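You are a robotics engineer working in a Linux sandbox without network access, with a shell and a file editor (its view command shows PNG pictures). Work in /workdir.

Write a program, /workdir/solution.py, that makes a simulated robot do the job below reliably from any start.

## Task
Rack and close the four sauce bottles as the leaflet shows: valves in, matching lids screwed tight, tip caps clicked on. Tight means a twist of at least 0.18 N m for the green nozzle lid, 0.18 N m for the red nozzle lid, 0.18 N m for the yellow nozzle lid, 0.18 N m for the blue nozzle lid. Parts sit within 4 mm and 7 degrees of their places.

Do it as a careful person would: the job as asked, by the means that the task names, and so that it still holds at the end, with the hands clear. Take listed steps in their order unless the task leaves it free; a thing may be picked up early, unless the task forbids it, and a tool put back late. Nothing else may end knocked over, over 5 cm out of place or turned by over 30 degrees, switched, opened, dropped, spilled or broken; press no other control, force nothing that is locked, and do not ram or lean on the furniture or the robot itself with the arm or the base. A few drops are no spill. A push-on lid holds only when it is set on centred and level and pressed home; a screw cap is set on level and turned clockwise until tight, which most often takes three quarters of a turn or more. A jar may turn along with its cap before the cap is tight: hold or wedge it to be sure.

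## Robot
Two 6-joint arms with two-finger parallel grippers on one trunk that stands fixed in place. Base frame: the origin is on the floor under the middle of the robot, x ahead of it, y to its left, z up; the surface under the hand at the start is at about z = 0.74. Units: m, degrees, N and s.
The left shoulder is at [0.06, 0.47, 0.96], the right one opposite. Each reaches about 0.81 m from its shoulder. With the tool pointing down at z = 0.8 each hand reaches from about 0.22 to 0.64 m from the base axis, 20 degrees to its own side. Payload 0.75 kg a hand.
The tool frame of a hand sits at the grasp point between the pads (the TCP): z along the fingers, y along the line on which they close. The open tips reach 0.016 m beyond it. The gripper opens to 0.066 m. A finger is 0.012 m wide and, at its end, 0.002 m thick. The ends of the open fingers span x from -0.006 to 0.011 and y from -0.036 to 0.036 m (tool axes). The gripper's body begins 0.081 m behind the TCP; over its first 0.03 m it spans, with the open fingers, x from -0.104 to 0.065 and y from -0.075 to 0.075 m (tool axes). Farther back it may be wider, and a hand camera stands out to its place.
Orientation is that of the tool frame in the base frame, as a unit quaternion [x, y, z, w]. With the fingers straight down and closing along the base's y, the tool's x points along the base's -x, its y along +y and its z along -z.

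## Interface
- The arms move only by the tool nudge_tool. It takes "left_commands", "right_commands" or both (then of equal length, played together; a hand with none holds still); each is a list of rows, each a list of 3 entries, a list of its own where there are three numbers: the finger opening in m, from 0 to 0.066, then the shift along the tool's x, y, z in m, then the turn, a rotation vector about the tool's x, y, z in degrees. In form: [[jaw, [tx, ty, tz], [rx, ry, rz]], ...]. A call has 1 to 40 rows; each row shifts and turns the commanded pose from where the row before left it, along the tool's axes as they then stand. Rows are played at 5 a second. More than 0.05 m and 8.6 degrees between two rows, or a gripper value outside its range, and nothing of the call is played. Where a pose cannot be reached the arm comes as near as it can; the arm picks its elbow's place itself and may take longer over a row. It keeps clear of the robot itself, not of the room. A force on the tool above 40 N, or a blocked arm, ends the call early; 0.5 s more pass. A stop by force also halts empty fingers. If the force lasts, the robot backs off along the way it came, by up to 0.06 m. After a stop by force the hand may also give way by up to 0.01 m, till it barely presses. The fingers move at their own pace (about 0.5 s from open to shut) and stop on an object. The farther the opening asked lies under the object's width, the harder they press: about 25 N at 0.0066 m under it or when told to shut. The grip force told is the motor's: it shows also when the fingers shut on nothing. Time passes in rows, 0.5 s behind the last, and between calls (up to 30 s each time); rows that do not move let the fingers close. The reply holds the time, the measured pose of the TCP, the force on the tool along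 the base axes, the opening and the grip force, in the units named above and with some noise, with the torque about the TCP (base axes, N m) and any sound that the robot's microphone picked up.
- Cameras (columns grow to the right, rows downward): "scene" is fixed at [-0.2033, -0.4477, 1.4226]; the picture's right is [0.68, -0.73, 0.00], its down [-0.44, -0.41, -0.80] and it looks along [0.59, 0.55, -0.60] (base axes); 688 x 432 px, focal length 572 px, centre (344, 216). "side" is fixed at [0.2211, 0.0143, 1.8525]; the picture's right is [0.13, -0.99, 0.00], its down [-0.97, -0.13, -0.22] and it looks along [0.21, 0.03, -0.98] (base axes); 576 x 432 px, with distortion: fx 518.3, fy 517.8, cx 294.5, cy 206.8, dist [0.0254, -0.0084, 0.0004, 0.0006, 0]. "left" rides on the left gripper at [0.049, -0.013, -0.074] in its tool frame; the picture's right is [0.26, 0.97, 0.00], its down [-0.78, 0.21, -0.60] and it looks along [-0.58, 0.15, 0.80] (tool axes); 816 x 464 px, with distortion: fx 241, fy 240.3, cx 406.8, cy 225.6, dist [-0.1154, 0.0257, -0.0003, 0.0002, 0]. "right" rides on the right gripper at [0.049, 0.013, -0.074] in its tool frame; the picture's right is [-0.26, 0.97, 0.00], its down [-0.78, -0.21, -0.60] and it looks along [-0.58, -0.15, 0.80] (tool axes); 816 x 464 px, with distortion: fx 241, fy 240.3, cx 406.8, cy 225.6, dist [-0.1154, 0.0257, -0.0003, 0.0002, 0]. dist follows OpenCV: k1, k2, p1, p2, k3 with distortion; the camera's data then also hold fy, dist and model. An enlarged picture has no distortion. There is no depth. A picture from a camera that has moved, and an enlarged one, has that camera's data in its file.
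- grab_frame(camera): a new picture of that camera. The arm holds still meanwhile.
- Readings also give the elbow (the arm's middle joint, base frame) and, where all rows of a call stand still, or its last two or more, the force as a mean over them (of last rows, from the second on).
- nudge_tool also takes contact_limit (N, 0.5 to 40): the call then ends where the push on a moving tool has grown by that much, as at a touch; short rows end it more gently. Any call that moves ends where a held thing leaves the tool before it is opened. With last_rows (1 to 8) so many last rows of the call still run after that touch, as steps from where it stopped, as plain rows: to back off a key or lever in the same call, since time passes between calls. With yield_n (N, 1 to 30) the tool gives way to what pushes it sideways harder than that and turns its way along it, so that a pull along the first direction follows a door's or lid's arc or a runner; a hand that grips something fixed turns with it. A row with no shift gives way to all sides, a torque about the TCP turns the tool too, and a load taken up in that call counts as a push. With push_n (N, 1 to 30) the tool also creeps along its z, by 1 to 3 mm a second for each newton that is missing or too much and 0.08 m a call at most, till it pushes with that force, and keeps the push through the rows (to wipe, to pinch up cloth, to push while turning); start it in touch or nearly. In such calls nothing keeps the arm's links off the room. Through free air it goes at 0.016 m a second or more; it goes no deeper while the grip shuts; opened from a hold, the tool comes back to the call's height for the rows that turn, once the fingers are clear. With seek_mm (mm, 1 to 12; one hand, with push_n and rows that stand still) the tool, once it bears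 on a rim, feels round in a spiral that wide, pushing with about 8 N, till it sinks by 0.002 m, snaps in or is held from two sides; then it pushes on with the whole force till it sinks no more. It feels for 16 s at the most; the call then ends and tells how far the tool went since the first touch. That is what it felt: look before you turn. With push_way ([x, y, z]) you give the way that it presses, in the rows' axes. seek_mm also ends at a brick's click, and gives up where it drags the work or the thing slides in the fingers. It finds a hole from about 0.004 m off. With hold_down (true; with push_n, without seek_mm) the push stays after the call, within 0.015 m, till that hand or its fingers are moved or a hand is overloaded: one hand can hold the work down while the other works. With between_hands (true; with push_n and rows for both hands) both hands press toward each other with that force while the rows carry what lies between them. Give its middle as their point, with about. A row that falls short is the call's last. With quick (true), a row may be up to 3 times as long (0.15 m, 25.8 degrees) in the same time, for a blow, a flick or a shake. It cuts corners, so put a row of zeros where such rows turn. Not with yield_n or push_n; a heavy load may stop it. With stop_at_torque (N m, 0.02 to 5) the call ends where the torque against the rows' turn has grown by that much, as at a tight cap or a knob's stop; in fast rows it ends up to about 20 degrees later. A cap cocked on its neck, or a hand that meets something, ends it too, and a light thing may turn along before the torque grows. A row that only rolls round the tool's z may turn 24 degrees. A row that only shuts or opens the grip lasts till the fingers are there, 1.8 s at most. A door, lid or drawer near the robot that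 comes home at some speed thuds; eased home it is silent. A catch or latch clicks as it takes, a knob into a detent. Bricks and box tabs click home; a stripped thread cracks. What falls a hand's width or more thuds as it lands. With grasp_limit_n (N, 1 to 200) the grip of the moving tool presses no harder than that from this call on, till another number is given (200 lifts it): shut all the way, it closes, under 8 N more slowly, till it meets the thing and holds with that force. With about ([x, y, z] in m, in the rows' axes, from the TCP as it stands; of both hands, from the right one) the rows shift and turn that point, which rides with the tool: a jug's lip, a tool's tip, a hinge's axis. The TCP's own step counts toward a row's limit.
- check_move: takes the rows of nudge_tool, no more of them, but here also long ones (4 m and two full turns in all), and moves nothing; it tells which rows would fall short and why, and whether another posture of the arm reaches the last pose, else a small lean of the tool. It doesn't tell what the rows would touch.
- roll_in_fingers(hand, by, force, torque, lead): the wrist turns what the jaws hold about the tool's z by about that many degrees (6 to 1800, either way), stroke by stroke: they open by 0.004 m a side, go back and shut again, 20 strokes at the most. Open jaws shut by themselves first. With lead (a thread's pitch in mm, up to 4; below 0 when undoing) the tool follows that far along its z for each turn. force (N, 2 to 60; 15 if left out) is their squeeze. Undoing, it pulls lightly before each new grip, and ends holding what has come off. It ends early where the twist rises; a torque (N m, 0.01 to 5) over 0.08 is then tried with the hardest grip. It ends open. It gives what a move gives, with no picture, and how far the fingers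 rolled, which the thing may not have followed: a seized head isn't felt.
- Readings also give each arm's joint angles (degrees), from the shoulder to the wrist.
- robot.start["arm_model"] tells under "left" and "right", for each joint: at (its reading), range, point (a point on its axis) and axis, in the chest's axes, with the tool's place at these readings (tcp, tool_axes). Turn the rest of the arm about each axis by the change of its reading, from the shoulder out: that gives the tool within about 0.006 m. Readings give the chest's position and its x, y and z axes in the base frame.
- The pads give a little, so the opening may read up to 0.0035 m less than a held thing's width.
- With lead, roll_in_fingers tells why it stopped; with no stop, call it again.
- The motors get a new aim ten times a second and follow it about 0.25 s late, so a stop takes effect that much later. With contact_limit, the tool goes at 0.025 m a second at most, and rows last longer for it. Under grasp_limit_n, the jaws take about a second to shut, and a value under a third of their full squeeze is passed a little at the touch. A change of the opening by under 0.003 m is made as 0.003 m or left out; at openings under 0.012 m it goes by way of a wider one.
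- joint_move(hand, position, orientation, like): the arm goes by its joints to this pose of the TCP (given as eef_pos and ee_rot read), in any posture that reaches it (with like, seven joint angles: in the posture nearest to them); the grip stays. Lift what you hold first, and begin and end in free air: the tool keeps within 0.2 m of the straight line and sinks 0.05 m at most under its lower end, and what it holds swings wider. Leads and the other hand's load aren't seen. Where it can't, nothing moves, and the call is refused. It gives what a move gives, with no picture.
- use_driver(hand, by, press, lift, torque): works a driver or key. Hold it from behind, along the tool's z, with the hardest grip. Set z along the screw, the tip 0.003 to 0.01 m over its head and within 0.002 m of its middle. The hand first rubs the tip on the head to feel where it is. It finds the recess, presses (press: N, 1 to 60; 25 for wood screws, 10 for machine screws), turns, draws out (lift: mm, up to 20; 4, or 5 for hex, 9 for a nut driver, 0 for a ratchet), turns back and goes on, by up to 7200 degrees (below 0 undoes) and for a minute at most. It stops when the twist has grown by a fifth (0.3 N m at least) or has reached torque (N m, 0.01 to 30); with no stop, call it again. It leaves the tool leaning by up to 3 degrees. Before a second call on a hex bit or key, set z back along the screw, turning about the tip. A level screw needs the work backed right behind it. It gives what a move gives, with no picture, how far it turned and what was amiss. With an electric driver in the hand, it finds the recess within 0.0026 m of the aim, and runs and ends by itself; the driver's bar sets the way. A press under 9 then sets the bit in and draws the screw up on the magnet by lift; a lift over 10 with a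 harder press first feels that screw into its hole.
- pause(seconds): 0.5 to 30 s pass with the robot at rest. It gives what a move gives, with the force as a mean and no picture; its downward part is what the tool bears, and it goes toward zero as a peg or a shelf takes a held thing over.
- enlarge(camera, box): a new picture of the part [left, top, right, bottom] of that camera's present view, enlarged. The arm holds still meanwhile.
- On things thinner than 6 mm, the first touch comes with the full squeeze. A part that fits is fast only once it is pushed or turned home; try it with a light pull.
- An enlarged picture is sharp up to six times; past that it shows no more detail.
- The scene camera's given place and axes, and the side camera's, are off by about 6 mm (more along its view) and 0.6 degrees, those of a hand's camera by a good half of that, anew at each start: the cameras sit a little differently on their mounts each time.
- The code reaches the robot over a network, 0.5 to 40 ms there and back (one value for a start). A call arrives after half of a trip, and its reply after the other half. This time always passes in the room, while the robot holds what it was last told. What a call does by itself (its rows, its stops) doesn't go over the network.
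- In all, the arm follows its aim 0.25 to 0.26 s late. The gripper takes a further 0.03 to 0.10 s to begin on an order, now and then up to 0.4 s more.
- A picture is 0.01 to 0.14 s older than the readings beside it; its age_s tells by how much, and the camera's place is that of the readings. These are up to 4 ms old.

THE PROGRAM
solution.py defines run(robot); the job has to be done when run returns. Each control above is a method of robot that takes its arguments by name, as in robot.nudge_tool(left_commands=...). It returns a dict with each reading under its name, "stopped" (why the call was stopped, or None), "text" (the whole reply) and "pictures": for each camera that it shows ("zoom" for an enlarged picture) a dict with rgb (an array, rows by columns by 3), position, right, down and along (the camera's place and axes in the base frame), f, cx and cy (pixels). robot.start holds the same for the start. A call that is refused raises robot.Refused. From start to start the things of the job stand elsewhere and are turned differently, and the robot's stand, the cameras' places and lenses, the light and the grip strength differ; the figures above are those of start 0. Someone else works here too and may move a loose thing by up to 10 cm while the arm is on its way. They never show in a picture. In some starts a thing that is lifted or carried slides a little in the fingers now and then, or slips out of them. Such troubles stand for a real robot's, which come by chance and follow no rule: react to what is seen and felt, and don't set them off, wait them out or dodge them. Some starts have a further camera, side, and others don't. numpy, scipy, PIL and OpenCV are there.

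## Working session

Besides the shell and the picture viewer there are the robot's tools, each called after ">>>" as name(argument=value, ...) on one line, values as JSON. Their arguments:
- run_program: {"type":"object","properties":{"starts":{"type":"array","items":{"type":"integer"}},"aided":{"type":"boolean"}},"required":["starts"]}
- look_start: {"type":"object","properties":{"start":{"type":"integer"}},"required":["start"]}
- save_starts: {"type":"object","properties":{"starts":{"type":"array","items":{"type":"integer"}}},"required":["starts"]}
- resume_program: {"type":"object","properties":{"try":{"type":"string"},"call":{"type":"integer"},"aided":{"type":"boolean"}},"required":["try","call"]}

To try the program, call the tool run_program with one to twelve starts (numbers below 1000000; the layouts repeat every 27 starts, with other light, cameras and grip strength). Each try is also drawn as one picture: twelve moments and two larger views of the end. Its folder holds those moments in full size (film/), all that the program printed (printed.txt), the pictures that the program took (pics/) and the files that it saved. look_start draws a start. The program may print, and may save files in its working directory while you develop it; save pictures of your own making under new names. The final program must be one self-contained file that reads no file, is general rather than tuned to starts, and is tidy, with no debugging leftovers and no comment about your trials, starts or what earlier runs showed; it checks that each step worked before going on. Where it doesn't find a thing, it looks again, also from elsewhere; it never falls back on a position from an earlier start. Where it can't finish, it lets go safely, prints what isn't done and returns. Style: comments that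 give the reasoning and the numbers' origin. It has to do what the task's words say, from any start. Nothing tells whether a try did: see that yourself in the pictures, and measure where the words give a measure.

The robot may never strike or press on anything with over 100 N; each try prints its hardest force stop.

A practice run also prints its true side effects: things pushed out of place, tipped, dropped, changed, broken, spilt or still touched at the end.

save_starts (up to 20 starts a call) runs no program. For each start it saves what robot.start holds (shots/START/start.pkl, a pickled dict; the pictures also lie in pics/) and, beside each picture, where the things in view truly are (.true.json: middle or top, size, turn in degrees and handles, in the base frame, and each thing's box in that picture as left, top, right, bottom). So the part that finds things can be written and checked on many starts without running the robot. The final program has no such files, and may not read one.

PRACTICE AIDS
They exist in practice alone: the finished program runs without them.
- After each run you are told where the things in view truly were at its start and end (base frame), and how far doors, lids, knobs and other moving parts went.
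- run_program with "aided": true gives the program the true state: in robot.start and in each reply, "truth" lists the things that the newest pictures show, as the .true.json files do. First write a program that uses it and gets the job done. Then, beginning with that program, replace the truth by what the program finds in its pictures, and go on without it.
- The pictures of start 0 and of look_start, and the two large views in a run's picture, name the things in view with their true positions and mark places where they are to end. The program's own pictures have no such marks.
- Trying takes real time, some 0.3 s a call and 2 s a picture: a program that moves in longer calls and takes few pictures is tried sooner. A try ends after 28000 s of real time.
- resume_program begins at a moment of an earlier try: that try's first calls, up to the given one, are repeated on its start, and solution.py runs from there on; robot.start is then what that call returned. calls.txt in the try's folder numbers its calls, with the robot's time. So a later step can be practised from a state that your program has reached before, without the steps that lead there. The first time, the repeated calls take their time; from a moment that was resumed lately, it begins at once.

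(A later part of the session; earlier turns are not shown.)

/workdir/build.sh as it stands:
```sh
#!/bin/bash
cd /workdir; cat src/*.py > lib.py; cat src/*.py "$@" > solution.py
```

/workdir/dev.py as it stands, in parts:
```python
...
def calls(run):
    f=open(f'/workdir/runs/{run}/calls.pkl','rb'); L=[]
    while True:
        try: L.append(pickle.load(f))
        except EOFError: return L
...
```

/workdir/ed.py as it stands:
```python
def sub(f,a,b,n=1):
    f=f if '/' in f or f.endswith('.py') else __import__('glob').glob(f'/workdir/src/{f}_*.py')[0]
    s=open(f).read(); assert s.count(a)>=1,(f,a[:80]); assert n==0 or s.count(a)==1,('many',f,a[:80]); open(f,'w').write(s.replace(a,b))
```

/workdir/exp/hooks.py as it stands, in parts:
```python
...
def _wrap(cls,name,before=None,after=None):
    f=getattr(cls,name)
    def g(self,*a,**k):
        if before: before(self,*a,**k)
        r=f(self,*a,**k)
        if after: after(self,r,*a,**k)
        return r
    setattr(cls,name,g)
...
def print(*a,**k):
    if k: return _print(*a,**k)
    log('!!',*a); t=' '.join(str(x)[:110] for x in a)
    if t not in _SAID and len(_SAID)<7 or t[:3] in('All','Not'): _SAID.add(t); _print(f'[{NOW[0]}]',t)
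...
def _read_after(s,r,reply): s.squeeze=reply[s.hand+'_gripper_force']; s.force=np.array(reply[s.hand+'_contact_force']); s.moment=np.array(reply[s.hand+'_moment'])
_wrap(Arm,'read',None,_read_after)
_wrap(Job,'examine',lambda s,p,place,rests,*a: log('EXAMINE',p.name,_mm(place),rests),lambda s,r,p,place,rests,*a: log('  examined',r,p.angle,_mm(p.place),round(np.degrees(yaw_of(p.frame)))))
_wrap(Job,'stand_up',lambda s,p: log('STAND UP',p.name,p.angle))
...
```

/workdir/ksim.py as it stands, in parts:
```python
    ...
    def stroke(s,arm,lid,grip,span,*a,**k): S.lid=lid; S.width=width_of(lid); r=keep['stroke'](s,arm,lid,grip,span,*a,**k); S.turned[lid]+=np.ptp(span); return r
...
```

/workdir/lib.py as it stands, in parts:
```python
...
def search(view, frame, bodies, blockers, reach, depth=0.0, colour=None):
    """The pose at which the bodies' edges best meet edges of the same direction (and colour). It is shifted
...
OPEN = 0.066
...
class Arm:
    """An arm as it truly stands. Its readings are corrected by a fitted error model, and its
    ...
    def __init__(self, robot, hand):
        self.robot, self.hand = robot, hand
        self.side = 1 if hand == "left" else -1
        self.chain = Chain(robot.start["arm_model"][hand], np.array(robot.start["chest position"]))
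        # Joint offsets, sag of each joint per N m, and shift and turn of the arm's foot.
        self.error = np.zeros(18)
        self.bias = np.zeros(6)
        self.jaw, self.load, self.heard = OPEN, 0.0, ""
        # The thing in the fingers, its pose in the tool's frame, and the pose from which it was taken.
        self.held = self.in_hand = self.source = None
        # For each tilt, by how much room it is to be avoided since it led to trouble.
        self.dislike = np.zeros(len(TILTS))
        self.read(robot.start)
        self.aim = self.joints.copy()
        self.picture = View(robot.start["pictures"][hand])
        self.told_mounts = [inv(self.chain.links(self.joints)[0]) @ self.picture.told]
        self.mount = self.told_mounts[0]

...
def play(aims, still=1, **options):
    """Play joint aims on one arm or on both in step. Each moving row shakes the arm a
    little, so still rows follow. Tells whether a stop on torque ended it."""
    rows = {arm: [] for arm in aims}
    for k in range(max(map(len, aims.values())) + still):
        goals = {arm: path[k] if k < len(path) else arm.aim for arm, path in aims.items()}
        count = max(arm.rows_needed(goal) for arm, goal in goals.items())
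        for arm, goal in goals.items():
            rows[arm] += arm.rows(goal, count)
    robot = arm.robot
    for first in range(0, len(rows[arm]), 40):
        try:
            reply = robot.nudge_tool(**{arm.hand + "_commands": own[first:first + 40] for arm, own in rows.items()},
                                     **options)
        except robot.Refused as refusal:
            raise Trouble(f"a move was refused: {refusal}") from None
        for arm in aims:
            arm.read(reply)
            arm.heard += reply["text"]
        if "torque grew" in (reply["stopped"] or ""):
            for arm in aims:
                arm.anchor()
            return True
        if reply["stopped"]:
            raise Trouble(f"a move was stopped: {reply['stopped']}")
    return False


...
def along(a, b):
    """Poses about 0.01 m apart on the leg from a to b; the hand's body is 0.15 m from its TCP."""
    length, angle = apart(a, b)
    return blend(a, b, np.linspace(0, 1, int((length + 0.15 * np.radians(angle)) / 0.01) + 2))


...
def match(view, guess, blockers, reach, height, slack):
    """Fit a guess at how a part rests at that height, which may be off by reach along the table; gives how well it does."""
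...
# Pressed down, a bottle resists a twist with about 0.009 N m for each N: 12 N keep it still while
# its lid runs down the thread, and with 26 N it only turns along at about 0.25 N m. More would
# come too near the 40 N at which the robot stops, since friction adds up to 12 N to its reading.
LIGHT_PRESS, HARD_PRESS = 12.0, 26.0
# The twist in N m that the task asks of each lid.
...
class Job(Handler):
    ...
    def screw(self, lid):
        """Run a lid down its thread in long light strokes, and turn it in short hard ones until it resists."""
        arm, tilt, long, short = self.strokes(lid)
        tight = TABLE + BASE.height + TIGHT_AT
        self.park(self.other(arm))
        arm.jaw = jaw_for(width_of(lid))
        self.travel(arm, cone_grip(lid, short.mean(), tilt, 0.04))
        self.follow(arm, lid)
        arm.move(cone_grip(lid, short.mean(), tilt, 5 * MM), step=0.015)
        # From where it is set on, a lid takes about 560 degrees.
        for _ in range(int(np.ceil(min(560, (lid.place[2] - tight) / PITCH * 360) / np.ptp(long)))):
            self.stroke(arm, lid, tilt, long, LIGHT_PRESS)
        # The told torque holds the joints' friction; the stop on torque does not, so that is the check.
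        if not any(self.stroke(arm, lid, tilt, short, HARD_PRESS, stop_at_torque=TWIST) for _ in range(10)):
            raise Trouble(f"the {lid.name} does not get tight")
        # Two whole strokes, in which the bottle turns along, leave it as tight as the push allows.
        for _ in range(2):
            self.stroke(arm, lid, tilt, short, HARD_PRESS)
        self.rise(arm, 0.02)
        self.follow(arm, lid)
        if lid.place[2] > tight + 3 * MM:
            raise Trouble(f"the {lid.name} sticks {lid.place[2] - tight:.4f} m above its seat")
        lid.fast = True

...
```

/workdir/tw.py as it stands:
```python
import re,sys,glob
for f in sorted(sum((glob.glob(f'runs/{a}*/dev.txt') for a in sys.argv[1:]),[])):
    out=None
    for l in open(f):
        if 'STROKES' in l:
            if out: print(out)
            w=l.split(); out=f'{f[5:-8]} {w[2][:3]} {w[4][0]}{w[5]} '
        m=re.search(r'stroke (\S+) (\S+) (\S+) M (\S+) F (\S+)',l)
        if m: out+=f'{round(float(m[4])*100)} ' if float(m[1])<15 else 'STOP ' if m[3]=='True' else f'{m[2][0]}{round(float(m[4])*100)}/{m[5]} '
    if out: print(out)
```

```bash
cd /workdir && grep -E "MORE|!!|Error" runs/043_start52/dev.txt | cut -c1-200
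```

```text
[848] MORE red 12 30 1.2 0 before (14, -174, 0, 0.797) F 10 17 [-8.6, 5.2, 13.9] M 0.25
[856] MORE red 12 30 1.2 0 before (14, 157, 0, 0.797) F 18 16 [-5.8, 3.8, 14.4] M 0.31
[864] MORE red 12 30 1.2 0 before (13, 134, 0, 0.797) F 13 16 [-8.7, 7.0, 12.0] M 0.23
[872] MORE red 12 30 1.2 0 before (13, 104, 0, 0.797) F 13 16 [-3.0, 2.3, 15.4] M 0.14
[880] MORE red 26 30 1.2 0 before (14, 81, 0, 0.797) F 25 33 [-18.8, 11.9, 24.7] M 0.37
[888] MORE red 26 30 1.2 0 before (13, 70, 0, 0.797) F 24 33 [-19.1, 12.6, 24.3] M 0.32
[896] MORE red 26 30 1.2 0 before (13, 46, 0, 0.797) F 31 26 [-11.6, 6.9, 22.3] M 0.2
[904] MORE red 26 30 1.2 0 before (13, 28, 0, 0.797) F 25 29 [-14.7, 9.6, 23.7] M 0.02
[912] MORE red 26 30 1.2 0 before (13, 28, 0, 0.797) F 28 31 [-17.0, 12.2, 23.0] M 0.36
[920] MORE red 26 30 1.2 0 before (13, 9, 0, 0.797) F 24 28 [-10.9, 7.2, 25.0] M 0.32
[928] MORE red 30 16 1.5 0 before (12, -17, 0, 0.797) F 39 28 [-10.6, 6.3, 25.2] M 0.36
[936] MORE red 30 16 1.5 0 before (12, -26, 0, 0.797) F 31 34 [-17.1, 12.2, 26.8] M 0.4
[944] MORE red 30 16 1.5 0 before (12, -38, 0, 0.797) F 33 31 [-13.5, 8.8, 26.7] M 0.28
[951] MORE red 33 before (12, -45, 0, 0.797) a move was stopped: stopped in row 6 (left hand): the force on the tool passed its limit at 40 N (the readings are from after the stop); the commanded pose
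[959] MORE red 33 before (11, -45, 0, 0.797) a move was stopped: stopped in row 6 (left hand): the force on the tool passed its limit at 40 N (the readings are from after the stop); the commanded pose
[967] MORE red 33 before (12, -46, 0, 0.797) a move was stopped: stopped in row 4 (left hand): the force on the tool passed its limit at 40 N (the readings are from after the stop); the commanded pose
[971] MORE red end (12, -46, 0, 0.797)
[983] MORE yellow 26 40 5 0 before (62, 39, 0, 0.797) F 25 32 [-13.2, -15.1, 24.9] M 0.32
[991] MORE yellow 26 40 5 0 before (62, 6, 0, 0.797) F 31 32 [-11.4, -14.9, 26.1] M 0.32
[999] MORE yellow 26 40 5 0 before (63, -28, 0, 0.797) F 25 33 [-12.9, -15.3, 26.1] M 0.35
[1007] MORE yellow 26 40 5 0 before (62, -56, 0, 0.797) F 32 33 [-13.6, -14.2, 26.0] M 0.45
[1014] MORE yellow 30 before (62, -85, 0, 0.797) a move was stopped: stopped in row 6 (right hand): the force on the tool passed its limit at 40 N (the readings are from after the stop); the commanded
[1023] MORE yellow 30 16 1.5 0 before (62, -90, 0, 0.797) F 30 32 [-11.7, -13.2, 27.1] M 0.29
[1031] MORE yellow 30 16 1.5 0 before (61, -100, 0, 0.797) F 32 35 [-13.9, -14.6, 28.0] M 0.16
[1039] MORE yellow 30 16 1.5 0 before (62, -102, 0, 0.797) F 29 37 [-13.5, -13.2, 31.3] M 0.21
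[1046] MORE yellow 33 before (61, -107, 0, 0.797) a move was stopped: stopped in row 5 (right hand): the force on the tool passed its limit at 40 N (the readings are from after the stop); the commande
[1054] MORE yellow 33 before (61, -106, 0, 0.797) a move was stopped: stopped in row 3 (right hand): the force on the tool passed its limit at 40 N (the readings are from after the stop); the commande
[1061] MORE yellow 33 before (62, -105, 0, 0.797) a move was stopped: stopped in row 11 (right hand): the force on the tool passed its limit at 40 N (the readings are from after the stop); the command
[1069] MORE yellow 33 before (61, -104, 0, 0.797) a move was stopped: stopped in row 5 (right hand): the force on the tool passed its limit at 40 N (the readings are from after the stop); the commande
[1073] MORE yellow end (62, -104, 0, 0.797)
[1085] MORE green 26 40 5 0 before (10, 32, 0, 0.797) F 25 29 [-10.7, 4.8, 26.6] M 0.36
[1093] MORE green 26 40 5 0 before (10, 2, 0, 0.797) F 26 29 [-11.9, 5.4, 26.3] M 0.34
[1101] MORE green 26 40 5 0 before (11, -29, 0, 0.797) F 24 34 [-16.0, 9.9, 28.6] M 0.36
[1109] MORE green 26 40 5 3 before (10, -60, 0, 0.797) F 28 32 [-15.5, 4.3, 27.2] M 0.42
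[1117] MORE green 26 40 5 3 before (10, -87, 0, 0.797) F 26 32 [-15.0, 3.8, 27.5] M 0.38
[1125] MORE green 26 40 5 3 before (9, -118, 0, 0.797) F 26 31 [-15.1, 3.6, 27.2] M 0.37
[1133] MORE green 26 40 5 6 before (9, -150, 0, 0.797) F 26 31 [-15.6, 0.4, 26.6] M 0.42
[1141] MORE green 26 40 5 6 before (10, -178, 0, 0.797) F 27 30 [-13.3, -1.3, 26.6] M 0.36
[1149] MORE green 26 40 5 6 before (9, 152, 0, 0.797) F 24 30 [-14.6, -1.3, 26.5] M 0.35
[1152] MORE green end (9, 120, 0, 0.797)
[1164] MORE blue 26 40 5 0 before (-13, -171, 0, 0.797) F 30 31 [-11.0, -11.0, 26.7] M 0.33
[1172] MORE blue 26 40 5 0 before (-13, 159, 0, 0.797) F 24 31 [-10.4, -11.3, 27.5] M 0.31
[1180] MORE blue 26 40 5 0 before (-13, 131, 0, 0.797) F 33 32 [-11.9, -10.9, 28.0] M 0.24
[1188] MORE blue 26 40 5 0 before (-13, 114, 0, 0.797) F 30 33 [-13.2, -13.0, 27.7] M 0.29
[1196] MORE blue 29 40 5 0 before (-13, 99, 0, 0.797) F 32 36 [-13.2, -13.8, 30.3] M 0.38
[1204] MORE blue 29 40 5 0 before (-14, 69, 0, 0.797) F 29 35 [-12.3, -13.6, 29.6] M 0.43
[1212] MORE blue 29 40 5 0 before (-13, 40, 0, 0.797) F 31 29 [-4.9, -9.0, 27.5] M 0.45
[1220] MORE blue 29 40 5 0 before (-14, 16, 0, 0.797) F 29 31 [-8.3, -11.1, 27.5] M 0.32
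[1228] MORE blue 32 40 5 0 before (-14, -9, 0, 0.797) F 33 37 [-13.0, -13.1, 32.6] M 0.41
[1236] MORE blue 32 40 5 0 before (-14, -18, 0, 0.797) F 35 39 [-13.9, -14.8, 32.8] M 0.27
[1244] MORE blue 32 40 5 0 before (-14, -29, 0, 0.797) F 32 38 [-13.7, -14.5, 32.2] M 0.34
[1252] MORE blue 32 40 5 0 before (-15, -50, 0, 0.797) F 31 33 [-7.6, -10.1, 30.5] M 0.4
[1255] MORE blue end (-15, -73, 0, 0.797)
[1257] !! Not done: green cap, red cap, yellow cap, blue cap
```

```bash
cd /workdir && export OMP_NUM_THREADS=1 && cat > t71.py <<'E'
import sys,re,pickle,numpy as np
from scipy.spatial.transform import Rotation as R
d='runs/'+sys.argv[1]
C={}; f=open(d+'/calls.pkl','rb')
while True:
    try: n,name,k,q,t=pickle.load(f); C[n]=(name,k,q)
    except EOFError: break
def yaw(q,h):
    M=R.from_quat(q[h+'_ee_rot']).as_matrix(); return np.degrees(np.arctan2(-M[0,1],M[1,1]))
L=[l for l in open(d+'/dev.txt') if 'MORE' in l]
for l,nx in zip(L,L[1:]):
    m=re.match(r'\[(\d+)\] MORE (\w+) (\d+) (\d+) (\S+) (\S+) before \((-?\d+), (-?\d+)',l)
    if not m: continue
    n=int(m[1]); h='left' if 'left_commands' in C[n][1] else 'right'; b2=int(re.search(r'\((-?\d+), (-?\d+)',nx)[2])
    y=[yaw(C[j][2],h) for j in range(n-3,n+2)]; z=[C[j][2][h+'_eef_pos'][2]*1000 for j in range(n-4,n+1)]
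    print(m[2],m[3],m[4],m[5],m[6],'hand',np.round((y[0]-np.array(y[1:])+180)%360-180,1),'bottle',(int(m[8])-b2+180)%360-180,'w',[round(C[j][2][h+'_width']*1000,1) for j in range(n-3,n+1)],'sq',C[n-1][2][h+'_gripper_force'],'z',np.round(np.diff(z),1))
E
python3 t71.py 043_start52; grep -h "grasped" runs/04[01]*/dev.txt runs/036*/dev.txt | awk '{print $6}' | sort -n | awk '{a[NR]=$1} END{print a[1],a[int(NR*0.1)],a[int(NR/2)],a[int(NR*0.9)],a[NR]}'; for d in runs/036* runs/041*; do echo $d $(grep -h "grasped w 2[345]" $d/dev.txt | awk '{print $6}' | head -8); done
```

```text
red 12 30 1.2 0 hand [ 0.  29.9 30.4 30.5] bottle 29 w [24.5, 24.3, 24.3, 24.3] sq 23.1 z [ 1.  -0.4  2.6  0.8]
red 12 30 1.2 0 hand [ 0.1 29.5 29.5 29.8] bottle 23 w [21.7, 21.7, 22.0, 22.0] sq 23.3 z [-1.1 -0.1  2.5  0.5]
red 12 30 1.2 0 hand [-0.5 30.3 30.3 30.5] bottle 30 w [24.8, 24.5, 24.5, 24.5] sq 23.3 z [ 1.1 -0.1  2.5  0.2]
red 12 30 1.2 0 hand [ 0.  30.5 30.9 31.1] bottle 23 w [21.7, 21.7, 21.0, 20.8] sq 22.9 z [-0.8 -0.1  2.1  1.7]
red 26 30 1.2 0 hand [-0.2 29.2 29.6 29.8] bottle 11 w [25.3, 25.3, 24.5, 24.5] sq 22.7 z [0.3 0.1 1.2 2.6]
red 26 30 1.2 0 hand [-0.7 29.4 29.7 30.2] bottle 24 w [24.3, 24.3, 25.0, 25.0] sq 23.1 z [ 1.2 -0.6  1.7  0.4]
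red 26 30 1.2 0 hand [-0.  30.4 30.8 31.2] bottle 18 w [23.0, 23.0, 19.0, 16.3] sq 23.2 z [1.1 0.1 2.2 4.3]
red 26 30 1.2 0 hand [-0.5 31.2 32.  32. ] bottle 0 w [21.0, 20.8, 15.0, 0.8] sq 22.8 z [-0.1 -0.2 -2.1  0. ]
red 26 30 1.2 0 hand [-0.5 28.9 29.8 30.2] bottle 19 w [24.5, 24.5, 24.5, 24.5] sq 23.8 z [ 1.3 -0.4  1.7  3.4]
red 26 30 1.2 0 hand [-0.3 29.6 30.  30.7] bottle 26 w [24.0, 24.0, 24.5, 24.5] sq 22.7 z [ 0.  -0.4  2.   0.4]
red 30 16 1.5 0 hand [-0.3 14.4 14.8 15.5] bottle 9 w [23.5, 23.5, 23.5, 22.2] sq 23.2 z [0.7 0.1 1.  0.5]
red 30 16 1.5 0 hand [-0.5 14.8 15.4 15.8] bottle 12 w [24.3, 24.0, 25.0, 25.0] sq 22.9 z [ 1.  -0.2  0.5  0.3]
red 30 16 1.5 0 hand [-0.2 15.  15.6 16.1] bottle 7 w [24.5, 24.5, 24.5, 24.5] sq 22.9 z [ 0.9 -0.5  0.5  0.7]
yellow 26 40 5 0 hand [-0.1 39.6 39.7 39.8] bottle 33 w [24.3, 24.0, 24.5, 24.5] sq 23.3 z [0.8 0.3 2.6 0.4]
yellow 26 40 5 0 hand [-0.2 39.1 38.9 38.9] bottle 34 w [24.5, 24.5, 24.5, 24.5] sq 22.9 z [0.6 0.2 3.  0. ]
yellow 26 40 5 0 hand [-0.  39.5 39.3 39.2] bottle 28 w [24.5, 24.5, 24.5, 24.5] sq 22.8 z [ 0.9  0.2  2.9 -0.1]
yellow 26 40 5 0 hand [-0.1 38.9 38.6 38.7] bottle 29 w [24.8, 24.5, 24.5, 24.5] sq 22.7 z [ 0.7 -0.1  2.9  0.2]
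yellow 30 16 1.5 0 hand [-0.1 14.9 14.9 14.8] bottle 10 w [24.3, 24.3, 24.8, 24.8] sq 23.4 z [ 0.4  0.8  0.5 -0.2]
yellow 30 16 1.5 0 hand [-0.5 15.2 14.9 14.9] bottle 2 w [24.5, 24.8, 24.0, 24.0] sq 23.0 z [ 0.6 -0.2  0.7  0.3]
yellow 30 16 1.5 0 hand [ 0.2 15.5 15.3 15.5] bottle 5 w [24.5, 24.5, 24.3, 24.3] sq 23.2 z [0.7 0.  0.7 0.5]
green 26 40 5 0 hand [-0.8 41.2 41.4 41.4] bottle 30 w [24.5, 24.5, 24.0, 24.0] sq 22.6 z [0.5 0.  3.7 0.2]
green 26 40 5 0 hand [-0.8 41.5 41.8 41.9] bottle 31 w [24.5, 24.5, 24.0, 23.8] sq 23.4 z [ 0.6 -0.1  3.5  0.4]
green 26 40 5 0 hand [-0.2 41.5 41.8 41.9] bottle 31 w [24.3, 24.3, 23.8, 23.5] sq 22.8 z [0.4 0.1 3.6 0.6]
green 26 40 5 3 hand [-0.7 40.5 40.8 40.9] bottle 27 w [24.3, 24.3, 24.0, 24.0] sq 23.0 z [0.5 0.1 3.7 0.2]
green 26 40 5 3 hand [-1.1 40.6 40.6 41. ] bottle 31 w [24.5, 24.3, 24.0, 24.0] sq 23.2 z [ 0.7 -0.3  3.5  0.5]
green 26 40 5 3 hand [-0.7 40.8 41.3 41.4] bottle 32 w [24.3, 24.3, 23.8, 23.5] sq 22.6 z [ 0.7 -0.4  3.9  0.5]
green 26 40 5 6 hand [-1.1 40.6 41.2 41.1] bottle 28 w [25.0, 24.8, 24.0, 24.0] sq 23.1 z [ 0.7 -0.3  3.7  0.8]
green 26 40 5 6 hand [-0.4 41.4 41.9 41.9] bottle 30 w [25.0, 24.8, 24.0, 24.0] sq 22.3 z [0.  0.1 4.1 0.4]
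green 26 40 5 6 hand [-0.7 40.9 41.4 41.5] bottle 32 w [24.3, 24.3, 23.8, 23.5] sq 23.0 z [0.4 0.2 3.7 0.7]
blue 26 40 5 0 hand [ 0.  39.5 39.5 39.4] bottle 30 w [25.0, 25.0, 24.5, 24.5] sq 22.8 z [0.1 0.1 3.5 0.1]
blue 26 40 5 0 hand [-0.4 39.2 39.3 39.4] bottle 28 w [24.5, 24.5, 24.3, 24.3] sq 23.4 z [ 0.9 -0.3  3.   0.1]
blue 26 40 5 0 hand [-0.2 39.2 39.2 39.4] bottle 17 w [24.5, 24.5, 23.5, 23.5] sq 23.6 z [ 1.1 -0.4  3.2  0.2]
blue 26 40 5 0 hand [ 0.2 39.5 39.6 39.6] bottle 15 w [24.3, 24.0, 23.5, 23.5] sq 22.7 z [1.  0.  2.8 0. ]
blue 29 40 5 0 hand [-0.5 39.  39.1 39. ] bottle 30 w [25.0, 25.0, 24.5, 24.5] sq 22.8 z [ 1.  -0.5  3.4  0.1]
blue 29 40 5 0 hand [-0.3 39.3 39.4 39.6] bottle 29 w [25.0, 25.0, 24.5, 24.5] sq 23.4 z [ 0.7 -0.4  3.2  0.1]
blue 29 40 5 0 hand [ 0.  39.3 39.5 39.6] bottle 24 w [25.3, 25.3, 24.8, 24.8] sq 22.9 z [0.8 0.2 3.1 0. ]
blue 29 40 5 0 hand [-0.2 38.9 38.9 39. ] bottle 25 w [24.8, 24.8, 24.8, 24.5] sq 23.4 z [ 1.2 -0.1  2.9  0.1]
blue 32 40 5 0 hand [-0.3 39.  39.  39. ] bottle 9 w [24.5, 24.5, 24.3, 24.0] sq 22.6 z [ 1.1 -0.3  2.9  0.4]
blue 32 40 5 0 hand [-0.4 39.4 39.6 39.6] bottle 11 w [25.0, 25.3, 24.0, 23.8] sq 23.2 z [ 0.8 -0.4  3.2  0.7]
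blue 32 40 5 0 hand [-0.8 39.6 40.  40.1] bottle 21 w [24.5, 24.5, 24.3, 24.0] sq 23.2 z [ 1.2 -0.9  3.2  0.5]
blue 32 40 5 0 hand [-0.  39.  39.3 39.5] bottle 23 w [25.5, 25.5, 24.5, 24.5] sq 23.3 z [0.9 0.1 2.7 0.5]
20.2 21.7 32.7 33.3 33.6
runs/036_start32 30.3 31.1 30.9 30.8 30.9
runs/036_start33 32.7 32.9 32.3 32.9
runs/036_start35 33.1 33.3 33.1 32.4
runs/036_start37 32.7 33.0 33.6 32.6
runs/036_start47 33.1 32.9 33.5 33.2 32.7
runs/036_start49 33.4 33.0 33.1 32.9 32.5
runs/041_start52 23.1 23.3 22.7 22.7 22.7
runs/041_start57 33.3 32.8 33.1 33.1 33.3
runs/041_start58 28.5 28.0 28.0 27.7 27.6
runs/041_start66 32.5 33.2 33.4 33.2 32.6 33.0
runs/041_start68 27.4 26.8 27.2 26.3 26.9
runs/041_start70 21.7 20.7 20.9 20.7 21.1 20.8
```

```bash
cd /workdir && export OMP_NUM_THREADS=1 && ./build.sh && cat > t72.py <<'E'
import sys,re,pickle,numpy as np,glob
from scipy.spatial.transform import Rotation as R
PAD=np.array([4.5,0,11])*1e-3
for d in sorted(glob.glob('runs/'+sys.argv[1]+'*')):
  C={}; f=open(d+'/calls.pkl','rb')
  while True:
    try: n,name,k,q,t=pickle.load(f); C[n]=(name,k,q)
    except EOFError: break
  for l in open(d+'/dev.txt'):
    m=re.match(r'\[(\d+)\] STROKES (\w+) lid (\w+) (-?\d+) (.*)',l)
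    if m: h=m[3]; print(); print(d[5:],m[2][:3],h[0],m[4],end=' ')
    m=re.match(r'\[(\d+)\]   stroke 26.0 full',l)
    if m:
        n=int(m[1]); P=[np.array(C[j][2][h+'_eef_pos'])+R.from_quat(C[j][2][h+'_ee_rot']).apply(PAD) for j in range(n-2,n+3)]
        out=P[0]-[0.06,0.47 if h=='left' else -0.47,0]; out[2]=0; out/=np.linalg.norm(out); B=np.array([out,[-out[1],out[0],0],[0,0,1]])
        F=[B@C[j][2][h+'_contact_force'] for j in (n-1,n)]
        print('| rad',[round(float((B@(p-P[0]))[0]*1000)) for p in P[1:4]],'tan',[round(float((B@(p-P[0]))[1]*1000)) for p in P[1:4]],'Fr',[int(x[0]) for x in F],'Fz',[int(x[2]) for x in F],'w',round((C[n][2][h+'_width']-C[n-2][2][h+'_width'])*1000,1),end=' ')
E
python3 t72.py 041
```

```text
041_start52 red l 45 | rad [-1, 0, 0] tan [1, -9, -10] Fr [16, -14] Fz [28, 29] w 0.3 | rad [-1, 1, 0] tan [0, -9, -10] Fr [14, -13] Fz [28, 28] w 0.0 
041_start52 yel r 40 | rad [-1, 0, 0] tan [0, -3, -2] Fr [12, -15] Fz [26, 27] w 0.2 | rad [-1, 1, 0] tan [-3, -4, -3] Fr [1, -15] Fz [25, 27] w 0.5 
041_start52 gre l 40 | rad [-2, -1, -3] tan [1, -6, -8] Fr [-1, -13] Fz [22, 27] w -0.5 | rad [-3, -2, -3] tan [1, -5, -6] Fr [-4, -10] Fz [23, 26] w -0.7 
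041_start52 blu r 30 | rad [-1, -1, -1] tan [-3, -2, -2] Fr [-2, -17] Fz [24, 27] w -0.3 | rad [-1, 0, -1] tan [-2, 0, -1] Fr [12, -15] Fz [29, 26] w 0.0 
041_start57 red r 20 | rad [-1, -3, -6] tan [-1, 4, 4] Fr [13, -16] Fz [27, 27] w -1.2 | rad [-1, -1, -2] tan [-2, 1, 1] Fr [-4, -14] Fz [23, 25] w -0.4 
041_start57 yel r 5 | rad [0, -1, -1] tan [-1, 1, 1] Fr [7, -13] Fz [24, 26] w 0.0 | rad [-1, -1, 0] tan [-3, 0, 0] Fr [-3, -7] Fz [22, 29] w 0.0 
041_start57 gre l 20 | rad [-1, -1, -1] tan [3, 5, 5] Fr [-4, -15] Fz [24, 26] w -0.6 | rad [-2, -3, -3] tan [2, 2, 2] Fr [3, -14] Fz [24, 26] w -0.2 
041_start57 blu r 5 | rad [-1, -1, -2] tan [-1, 1, 1] Fr [-4, -9] Fz [21, 25] w 0.0 | rad [0, -2, -2] tan [0, 1, 2] Fr [10, -9] Fz [25, 27] w -0.4 
041_start58 red l 40 | rad [-1, -4, -4] tan [1, 2, 2] Fr [5, -6] Fz [25, 25] w 0.6 | rad [-2, -4, -4] tan [-1, 1, 1] Fr [0, -8] Fz [26, 26] w 0.6 
041_start58 gre l 25 | rad [-2, -5, -6] tan [1, 2, 2] Fr [8, -14] Fz [25, 26] w 0.0 | rad [-2, -4, -4] tan [-1, 0, 1] Fr [8, -9] Fz [25, 25] w 0.0 
041_start58 blu r 40 | rad [-2, -6, -6] tan [1, -5, -4] Fr [5, -11] Fz [27, 27] w 0.3 | rad [-1, -5, -5] tan [0, -5, -5] Fr [4, -12] Fz [25, 27] w 0.0 
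041_start58 yel l 35 | rad [-2, -3, -2] tan [2, 2, 2] Fr [-7, -16] Fz [23, 24] w 0.6 | rad [-2, -5, -5] tan [-1, 2, 2] Fr [9, -22] Fz [27, 26] w -0.3 
041_start66 red l 25 | rad [-1, -4, -5] tan [0, 5, 4] Fr [14, -19] Fz [26, 26] w -0.8 | rad [-1, -3, -4] tan [0, 4, 4] Fr [0, -20] Fz [23, 26] w -0.6 
041_start66 yel l 35 | rad [-1, -4, -5] tan [0, 0, 0] Fr [3, -12] Fz [24, 27] w -0.9 | rad [-2, -4, -4] tan [0, 0, 0] Fr [4, -17] Fz [26, 25] w -0.7 
041_start66 gre l 15 | rad [0, -3, -2] tan [0, 3, 2] Fr [0, -17] Fz [23, 26] w -0.9 | rad [-1, -3, -3] tan [0, 3, 3] Fr [8, -12] Fz [27, 25] w -0.2 
041_start66 blu r 45 | rad [-1, -7, -8] tan [0, 0, 1] Fr [15, -13] Fz [25, 27] w -0.7 | rad [-1, -6, -6] tan [0, -1, 0] Fr [12, -14] Fz [26, 27] w 0.0 
041_start68 red l 45 | rad [-2, -3, -3] tan [0, -1, -1] Fr [0, -15] Fz [25, 28] w 0.4 | rad [-2, -3, -2] tan [1, 0, -1] Fr [-5, -15] Fz [25, 28] w 0.1 
041_start68 yel r 40 | rad [-2, -4, -4] tan [0, -5, -4] Fr [6, -17] Fz [26, 28] w -0.9 | rad [-1, -3, -4] tan [0, -4, -4] Fr [7, -16] Fz [27, 27] w -0.9 
041_start68 gre l 40 | rad [-1, -4, -5] tan [0, 1, 1] Fr [11, -15] Fz [27, 28] w -1.5 | rad [-1, -3, -4] tan [0, 2, 2] Fr [5, -13] Fz [25, 27] w -0.4 
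041_start68 blu r 30 | rad [-2, -4, -4] tan [-1, -4, -4] Fr [3, -9] Fz [24, 27] w 0.4 | rad [-1, -2, -3] tan [0, -3, -3] Fr [7, -12] Fz [26, 25] w 0.2 
041_start70 red l 50 | rad [-1, -4, -4] tan [1, 2, 2] Fr [1, -12] Fz [22, 25] w -0.5 | rad [-1, -5, -6] tan [1, 0, 0] Fr [6, -19] Fz [24, 26] w 0.0 
041_start70 yel r 45 | rad [-2, -5, -5] tan [1, 4, 4] Fr [0, -13] Fz [24, 26] w 0.1 | rad [0, -5, -5] tan [-1, 6, 7] Fr [10, -17] Fz [27, 27] w -0.8 
041_start70 gre l 45 | rad [-1, -6, -6] tan [0, 0, 0] Fr [7, -10] Fz [24, 27] w 1.0 | rad [-1, -7, -8] tan [1, 3, 3] Fr [2, -18] Fz [24, 28] w -0.3 
041_start70 blu r 40 | rad [-2, -5, -6] tan [0, 5, 6] Fr [1, -16] Fz [24, 27] w -1.4 | rad [-2, -6, -7] tan [0, 3, 4] Fr [2, -15] Fz [25, 27] w 0.1 
```

```bash
cd /workdir && export OMP_NUM_THREADS=1 && python3 - <<'E'
from ed import sub
sub('i','''        # Two whole strokes, in which the bottle turns along, leave it as tight as the push allows.
        for _ in range(2):
            self.stroke(arm, lid, tilt, short, HARD_PRESS)
''','''        # For a margin, whole strokes follow in which the bottle turns along. They press as much
        # harder as keeps the force read 4 N short of the 40 N at which the robot stops.
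        press, friction = HARD_PRESS, 4.0
        for _ in range(5):
            arm.strain = 0.0
            self.stroke(arm, lid, tilt, short, press)
            friction = max(friction, arm.strain - press)
            press = np.clip(36 - friction, HARD_PRESS, press + 2)
''')
sub('i','''# its lid runs down the thread, and with 26 N it only turns along at about 0.25 N m. More would
# come too near the 40 N at which the robot stops, since friction adds up to 12 N to its reading.
''','''# its lid runs down the thread, and with 26 N it only turns along at about 0.23 N m.
''')
sub('d','''        self.jaw, self.load, self.heard = OPEN, 0.0, ""
''','''        # The opening asked and the weight borne; the replies' text and their greatest force since these were cleared.
        self.jaw, self.load, self.heard, self.strain = OPEN, 0.0, "", 0.0
''')
sub('d','''            arm.heard += reply["text"]
''','''            arm.heard += reply["text"]
            arm.strain = max(arm.strain, np.linalg.norm(reply[arm.hand + "_contact_force"]))
''')
sub('tw.py',"""f'{m[2][0]}{round(float(m[4])*100)}/{m[5]} '""","""f'{m[2][0]}{round(float(m[4])*100)}/{round(float(m[1]))}>{m[5]} '""")
sub('exp/hooks.py',"""_wrap(Arm,'read',None,_read_after)
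""","""_wrap(Arm,'read',None,_read_after); Arm.strain=0.0
""")
E
./build.sh exp/devwrap.py exp/hooks.py; python3 ksim.py 3 25
```

```text
3 [ 0.46 -0.05] OK cpu 21 calls 592 s 1161 moves 20 low [] tilt [0, 5, 25, 40, 20, 10] r25/120/40 r10/120/40 l15/120/40 r5/120/40  
25 [ 0.57 -0.01] OK cpu 18 calls 610 s 1354 moves 20 low [] tilt [20, 35, 5, 30, 25, 20] l45/85/40 r40/100/40 l40/120/40 r25/120/40  
```

>>> run_program(starts=[54,55,60,62,67,73])

```text
start 54: the program ran to its end; ended at 1817 s after 1061 calls; force stops 0; side effects: none; picture: runs/044_start54/film.png
truly, at the start (base frame, m): black bottle plate middle [0.417, 0.021, 0.745], turned -90.0 degrees; mint sauce bottle middle [0.587, 0.31, 0.807], turned -117.0 degrees; drip valve middle [0.318, 0.231, 0.751], turned -141.0 degrees; red wine jus bottle middle [0.341, 0.347, 0.807], turned 67.0 degrees; drip valve middle [0.77, 0.408, 0.751], turned 109.0 degrees; mustard bottle middle [0.673, 0.344, 0.807], turned 174.0 degrees; drip valve middle [0.338, -0.148, 0.751], turned -113.0 degrees; aioli bottle middle [0.505, 0.334, 0.807], turned 2.0 degrees; drip valve middle [0.463, -0.312, 0.751], turned 29.0 degrees; green nozzle lid middle [0.562, -0.286, 0.767], turned -78.0 degrees; green tip cap middle [0.348, -0.292, 0.75], turned 124.0 degrees; red nozzle lid middle [0.69, -0.274, 0.767], turned 0.0 degrees; red tip cap middle [0.402, -0.295, 0.75], turned -111.0 degrees; yellow nozzle lid middle [0.409, -0.238, 0.767], turned -99.0 degrees; yellow tip cap middle [0.497, -0.229, 0.75], turned -113.0 degrees; blue nozzle lid middle [0.607, -0.211, 0.767], turned -100.0 degrees
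truly, at the end (base frame, m): black bottle plate middle [0.562, 0.035, 0.797], turned -90.0 degrees; mint sauce bottle middle [0.561, 0.143, 0.817], turned 43.0 degrees; drip valve middle [0.562, 0.071, 0.886], turned -82.0 degrees; red wine jus bottle middle [0.562, 0.071, 0.817], turned 144.0 degrees; drip valve middle [0.561, 0.143, 0.886], turned -161.0 degrees; mustard bottle middle [0.563, -0.002, 0.817], turned -37.0 degrees; drip valve middle [0.564, -0.002, 0.886], turned 124.0 degrees; aioli bottle middle [0.562, -0.074, 0.817], turned 178.0 degrees; drip valve middle [0.562, -0.074, 0.886], turned 105.0 degrees; green nozzle lid middle [0.561, 0.143, 0.897], turned -88.0 degrees; green tip cap middle [0.561, 0.143, 0.924], turned -46.0 degrees; red nozzle lid middle [0.562, 0.071, 0.897], turned 138.0 degrees; red tip cap middle [0.562, 0.071, 0.924], turned -71.0 degrees; yellow nozzle lid middle [0.563, -0.002, 0.897], turned -57.0 degrees; yellow tip cap middle [0.563, -0.002, 0.924], turned -53.0 degrees; blue nozzle lid middle [0.562, -0.074, 0.897], turned -151.0 degrees
[1061] All four bottles are racked and closed.

start 55: the program ran to its end; ended at 1441 s after 878 calls; force stops 0; side effects: none; picture: runs/044_start55/film.png
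truly, at the start (base frame, m): black bottle plate middle [0.338, 0.052, 0.745], turned -89.0 degrees; mint sauce bottle middle [0.488, 0.364, 0.807], turned -161.0 degrees; drip valve middle [0.37, 0.283, 0.751], turned -92.0 degrees; red wine jus bottle middle [0.236, 0.098, 0.807], turned -55.0 degrees; drip valve middle [0.379, 0.36, 0.751], turned -144.0 degrees; mustard bottle middle [0.619, 0.333, 0.807], turned -135.0 degrees; drip valve middle [0.491, -0.298, 0.751], turned -51.0 degrees; aioli bottle middle [0.236, 0.431, 0.807], turned -91.0 degrees; drip valve middle [0.254, -0.326, 0.751], turned -179.0 degrees; green nozzle lid middle [0.685, -0.261, 0.767], turned -124.0 degrees; green tip cap middle [0.224, -0.157, 0.75], turned -104.0 degrees; red nozzle lid middle [0.421, -0.198, 0.767], turned -116.0 degrees; red tip cap middle [0.268, -0.087, 0.75], turned -58.0 degrees; yellow nozzle lid middle [0.384, -0.281, 0.767], turned -67.0 degrees; yellow tip cap middle [0.275, -0.214, 0.75], turned -12.0 degrees; blue nozzle lid middle [0.515, -0.216, 0.767], turned 0.0 degrees
truly, at the end (base frame, m): black bottle plate middle [0.463, 0.035, 0.797], turned -90.0 degrees; mint sauce bottle middle [0.463, 0.144, 0.817], turned -39.0 degrees; drip valve middle [0.462, 0.07, 0.886], turned 105.0 degrees; red wine jus bottle middle [0.462, 0.071, 0.817], turned 62.0 degrees; drip valve middle [0.463, 0.144, 0.886], turned 129.0 degrees; mustard bottle middle [0.464, 0.0, 0.817], turned 10.0 degrees; drip valve middle [0.464, 0.0, 0.886], turned -136.0 degrees; aioli bottle middle [0.463, -0.074, 0.817], turned 40.0 degrees; drip valve middle [0.464, -0.074, 0.886], turned -159.0 degrees; green nozzle lid middle [0.463, 0.144, 0.897], turned 168.0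 degrees; green tip cap middle [0.463, 0.144, 0.924], turned 29.0 degrees; red nozzle lid middle [0.462, 0.071, 0.897], turned -74.0 degrees; red tip cap middle [0.462, 0.071, 0.924], turned -28.0 degrees; yellow nozzle lid middle [0.464, 0.0, 0.897], turned 168.0 degrees; yellow tip cap middle [0.464, 0.0, 0.924], turned -124.0 degrees; blue nozzle lid middle [0.463, -0.074, 0.897], turned 23.0 degrees
[878] All four bottles are racked and closed.

start 60: the program ran to its end; ended at 1422 s after 872 calls; force stops 0; side effects: none; picture: runs/044_start60/film.png
truly, at the start (base frame, m): black bottle plate middle [0.323, 0.029, 0.745], turned -87.0 degrees; mint sauce bottle middle [0.577, 0.355, 0.807], turned 177.0 degrees; drip valve middle [0.313, 0.382, 0.751], turned -154.0 degrees; red wine jus bottle middle [0.242, 0.267, 0.807], turned 13.0 degrees; drip valve middle [0.231, 0.1, 0.751], turned -56.0 degrees; mustard bottle middle [0.457, 0.299, 0.807], turned 65.0 degrees; drip valve middle [0.409, -0.267, 0.751], turned -113.0 degrees; aioli bottle middle [0.224, 0.36, 0.807], turned 175.0 degrees; drip valve middle [0.243, -0.303, 0.751], turned -52.0 degrees; green nozzle lid middle [0.428, -0.195, 0.767], turned 1.0 degrees; green tip cap middle [0.555, -0.106, 0.75], turned -52.0 degrees; red nozzle lid middle [0.674, -0.229, 0.767], turned -155.0 degrees; red tip cap middle [0.302, -0.216, 0.75], turned 75.0 degrees; yellow nozzle lid middle [0.337, -0.277, 0.767], turned -99.0 degrees; yellow tip cap middle [0.246, -0.018, 0.75], turned -2.0 degrees; blue nozzle lid middle [0.507, -0.235, 0.767], turned -102.0 degrees
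truly, at the end (base frame, m): black bottle plate middle [0.462, 0.035, 0.797], turned -90.0 degrees; mint sauce bottle middle [0.463, 0.143, 0.817], turned -67.0 degrees; drip valve middle [0.463, 0.144, 0.886], turned 106.0 degrees; red wine jus bottle middle [0.463, 0.071, 0.817], turned 57.0 degrees; drip valve middle [0.463, 0.071, 0.886], turned -16.0 degrees; mustard bottle middle [0.463, 0.0, 0.817], turned 150.0 degrees; drip valve middle [0.463, 0.0, 0.886], turned -6.0 degrees; aioli bottle middle [0.463, -0.074, 0.817], turned -101.0 degrees; drip valve middle [0.463, -0.074, 0.886], turned 15.0 degrees; green nozzle lid middle [0.463, 0.143, 0.897], turned 18.0 degrees; green tip cap middle [0.463, 0.143, 0.924], turned -92.0 degrees; red nozzle lid middle [0.463, 0.071, 0.897], turned 164.0 degrees; red tip cap middle [0.463, 0.071, 0.924], turned 164.0 degrees; yellow nozzle lid middle [0.463, 0.0, 0.897], turned 138.0 degrees; yellow tip cap middle [0.463, 0.0, 0.924], turned 88.0 degrees; blue nozzle lid middle [0.463, -0.074, 0.897], turned -158.0 degrees
[872] All four bottles are racked and closed.

start 62: the program ran to its end; ended at 1360 s after 866 calls; force stops 0; side effects: none; picture: runs/044_start62/film.png
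truly, at the start (base frame, m): black bottle plate middle [0.338, -0.015, 0.745], turned -90.0 degrees; mint sauce bottle middle [0.477, 0.283, 0.807], turned 3.0 degrees; drip valve middle [0.361, 0.322, 0.751], turned -99.0 degrees; red wine jus bottle middle [0.355, 0.231, 0.807], turned -72.0 degrees; drip valve middle [0.236, 0.102, 0.751], turned 68.0 degrees; mustard bottle middle [0.567, 0.285, 0.807], turned -95.0 degrees; drip valve middle [0.716, -0.267, 0.751], turned 160.0 degrees; aioli bottle middle [0.257, 0.299, 0.807], turned 100.0 degrees; drip valve middle [0.582, -0.281, 0.751], turned 176.0 degrees; green nozzle lid middle [0.252, -0.157, 0.767], turned -63.0 degrees; green tip cap middle [0.21, -0.068, 0.75], turned 98.0 degrees; red nozzle lid middle [0.503, -0.262, 0.767], turned 85.0 degrees; red tip cap middle [0.275, 0.214, 0.75], turned -34.0 degrees; yellow nozzle lid middle [0.396, -0.268, 0.767], turned 73.0 degrees; yellow tip cap middle [0.55, 0.076, 0.75], turned 94.0 degrees; blue nozzle lid middle [0.553, -0.132, 0.767], turned 176.0 degrees
truly, at the end (base frame, m): black bottle plate middle [0.462, -0.015, 0.797], turned -90.0 degrees; mint sauce bottle middle [0.463, 0.092, 0.817], turned 174.0 degrees; red wine jus bottle middle [0.462, 0.021, 0.817], turned 115.0 degrees; drip valve middle [0.462, 0.021, 0.886], turned 119.0 degrees; mustard bottle middle [0.464, -0.051, 0.817], turned 117.0 degrees; drip valve middle [0.463, -0.124, 0.886], turned -5.0 degrees; aioli bottle middle [0.462, -0.124, 0.817], turned -157.0 degrees; drip valve middle [0.464, -0.051, 0.886], turned 89.0 degrees; green nozzle lid middle [0.463, 0.092, 0.897], turned -41.0 degrees; green tip cap middle [0.463, 0.092, 0.924], turned -111.0 degrees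; red nozzle lid middle [0.462, 0.021, 0.897], turned -17.0 degrees; red tip cap middle [0.462, 0.021, 0.924], turned 86.0 degrees; yellow nozzle lid middle [0.464, -0.051, 0.897], turned 47.0 degrees; yellow tip cap middle [0.464, -0.051, 0.924], turned 105.0 degrees; blue nozzle lid middle [0.462, -0.124, 0.897], turned 101.0 degrees; blue tip cap middle [0.462, -0.124, 0.924], turned -34.0 degrees
[866] All four bottles are racked and closed.

start 67: the program ran to its end; ended at 1609 s after 969 calls; force stops 1, the hardest at 40 N; side effects: none; picture: runs/044_start67/film.png
truly, at the start (base frame, m): black bottle plate middle [0.324, 0.027, 0.745], turned -87.0 degrees; mint sauce bottle middle [0.273, 0.394, 0.807], turned -32.0 degrees; drip valve middle [0.539, 0.419, 0.751], turned 96.0 degrees; red wine jus bottle middle [0.367, 0.333, 0.807], turned -142.0 degrees; drip valve middle [0.47, 0.415, 0.751], turned -77.0 degrees; mustard bottle middle [0.485, 0.308, 0.807], turned -73.0 degrees; drip valve middle [0.568, -0.109, 0.751], turned 14.0 degrees; aioli bottle middle [0.609, 0.294, 0.807], turned -23.0 degrees; drip valve middle [0.288, -0.28, 0.751], turned -123.0 degrees; green nozzle lid middle [0.646, -0.262, 0.767], turned 71.0 degrees; green tip cap middle [0.239, 0.113, 0.75], turned 13.0 degrees; red nozzle lid middle [0.496, -0.286, 0.767], turned -107.0 degrees; red tip cap middle [0.247, 0.042, 0.75], turned -99.0 degrees; yellow nozzle lid middle [0.458, -0.195, 0.767], turned -145.0 degrees; yellow tip cap middle [0.586, 0.055, 0.75], turned 94.0 degrees; blue nozzle lid middle [0.315, -0.195, 0.767], turned 1.0 degrees
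truly, at the end (base frame, m): black bottle plate middle [0.463, 0.035, 0.797], turned -90.0 degrees; mint sauce bottle middle [0.463, 0.144, 0.817], turned -27.0 degrees; drip valve middle [0.464, -0.072, 0.886], turned 165.0 degrees; red wine jus bottle middle [0.462, 0.072, 0.817], turned -45.0 degrees; drip valve middle [0.463, 0.143, 0.886], turned -73.0 degrees; mustard bottle middle [0.464, 0.0, 0.817], turned 146.0 degrees; drip valve middle [0.461, 0.073, 0.886], turned 128.0 degrees; aioli bottle middle [0.463, -0.072, 0.817], turned 99.0 degrees; drip valve middle [0.464, 0.0, 0.886], turned -35.0 degrees; green nozzle lid middle [0.463, 0.144, 0.897], turned 109.0 degrees; green tip cap middle [0.463, 0.144, 0.924], turned 173.0 degrees; red nozzle lid middle [0.462, 0.072, 0.897], turned 166.0 degrees; red tip cap middle [0.462, 0.072, 0.924], turned 1.0 degrees; yellow nozzle lid middle [0.464, 0.0, 0.897], turned 165.0 degrees; yellow tip cap middle [0.464, 0.0, 0.924], turned 174.0 degrees; blue nozzle lid middle [0.463, -0.072, 0.897], turned -115.0 degrees
[280] no longer where it was: red lid
[783] a move was stopped: stopped in row 11 (right hand): the force on the tool passed its limit at 40 N (the readin
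[969] All four bottles are racked and closed.

start 73: the program ran to its end; ended at 1583 s after 939 calls; force stops 0; side effects: none; picture: runs/044_start73/film.png
truly, at the start (base frame, m): black bottle plate middle [0.388, -0.065, 0.745], turned -90.0 degrees; mint sauce bottle middle [0.509, 0.17, 0.807], turned -93.0 degrees; drip valve middle [0.317, 0.158, 0.751], turned 24.0 degrees; red wine jus bottle middle [0.425, 0.225, 0.807], turned -12.0 degrees; drip valve middle [0.602, 0.121, 0.751], turned -17.0 degrees; mustard bottle middle [0.684, 0.307, 0.807], turned -18.0 degrees; drip valve middle [0.403, -0.293, 0.751], turned 30.0 degrees; aioli bottle middle [0.313, 0.254, 0.807], turned -136.0 degrees; drip valve middle [0.615, -0.218, 0.751], turned -100.0 degrees; green nozzle lid middle [0.301, -0.352, 0.767], turned -77.0 degrees; green tip cap middle [0.31, -0.164, 0.75], turned -41.0 degrees; red nozzle lid middle [0.579, -0.412, 0.767], turned 167.0 degrees; red tip cap middle [0.287, -0.024, 0.75], turned -99.0 degrees; yellow nozzle lid middle [0.407, -0.376, 0.767], turned -156.0 degrees; yellow tip cap middle [0.318, -0.293, 0.75], turned 68.0 degrees; blue nozzle lid middle [0.698, -0.309, 0.767], turned 102.0 degrees
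truly, at the end (base frame, m): black bottle plate middle [0.513, -0.066, 0.797], turned -90.0 degrees; mint sauce bottle middle [0.513, 0.042, 0.817], turned 85.0 degrees; drip valve middle [0.513, 0.042, 0.886], turned 86.0 degrees; red wine jus bottle middle [0.513, -0.029, 0.817], turned 104.0 degrees; drip valve middle [0.514, -0.03, 0.886], turned -104.0 degrees; mustard bottle middle [0.512, -0.101, 0.817], turned 33.0 degrees; drip valve middle [0.511, -0.174, 0.886], turned 119.0 degrees; aioli bottle middle [0.512, -0.174, 0.817], turned -34.0 degrees; drip valve middle [0.513, -0.101, 0.886], turned 47.0 degrees; green nozzle lid middle [0.513, 0.042, 0.897], turned -16.0 degrees; green tip cap middle [0.513, 0.042, 0.924], turned -95.0 degrees; red nozzle lid middle [0.513, -0.029, 0.897], turned 134.0 degrees; red tip cap middle [0.513, -0.029, 0.924], turned 161.0 degrees; yellow nozzle lid middle [0.512, -0.101, 0.897], turned 122.0 degrees; yellow tip cap middle [0.512, -0.101, 0.924], turned -167.0 degrees; blue nozzle lid middle [0.512, -0.174, 0.897], turned 126.0 degrees
[113] a move was stopped: stopped in row 4 (left hand): the held thing left the tool; the commanded pose is now the 
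[939] All four bottles are racked and closed.
```

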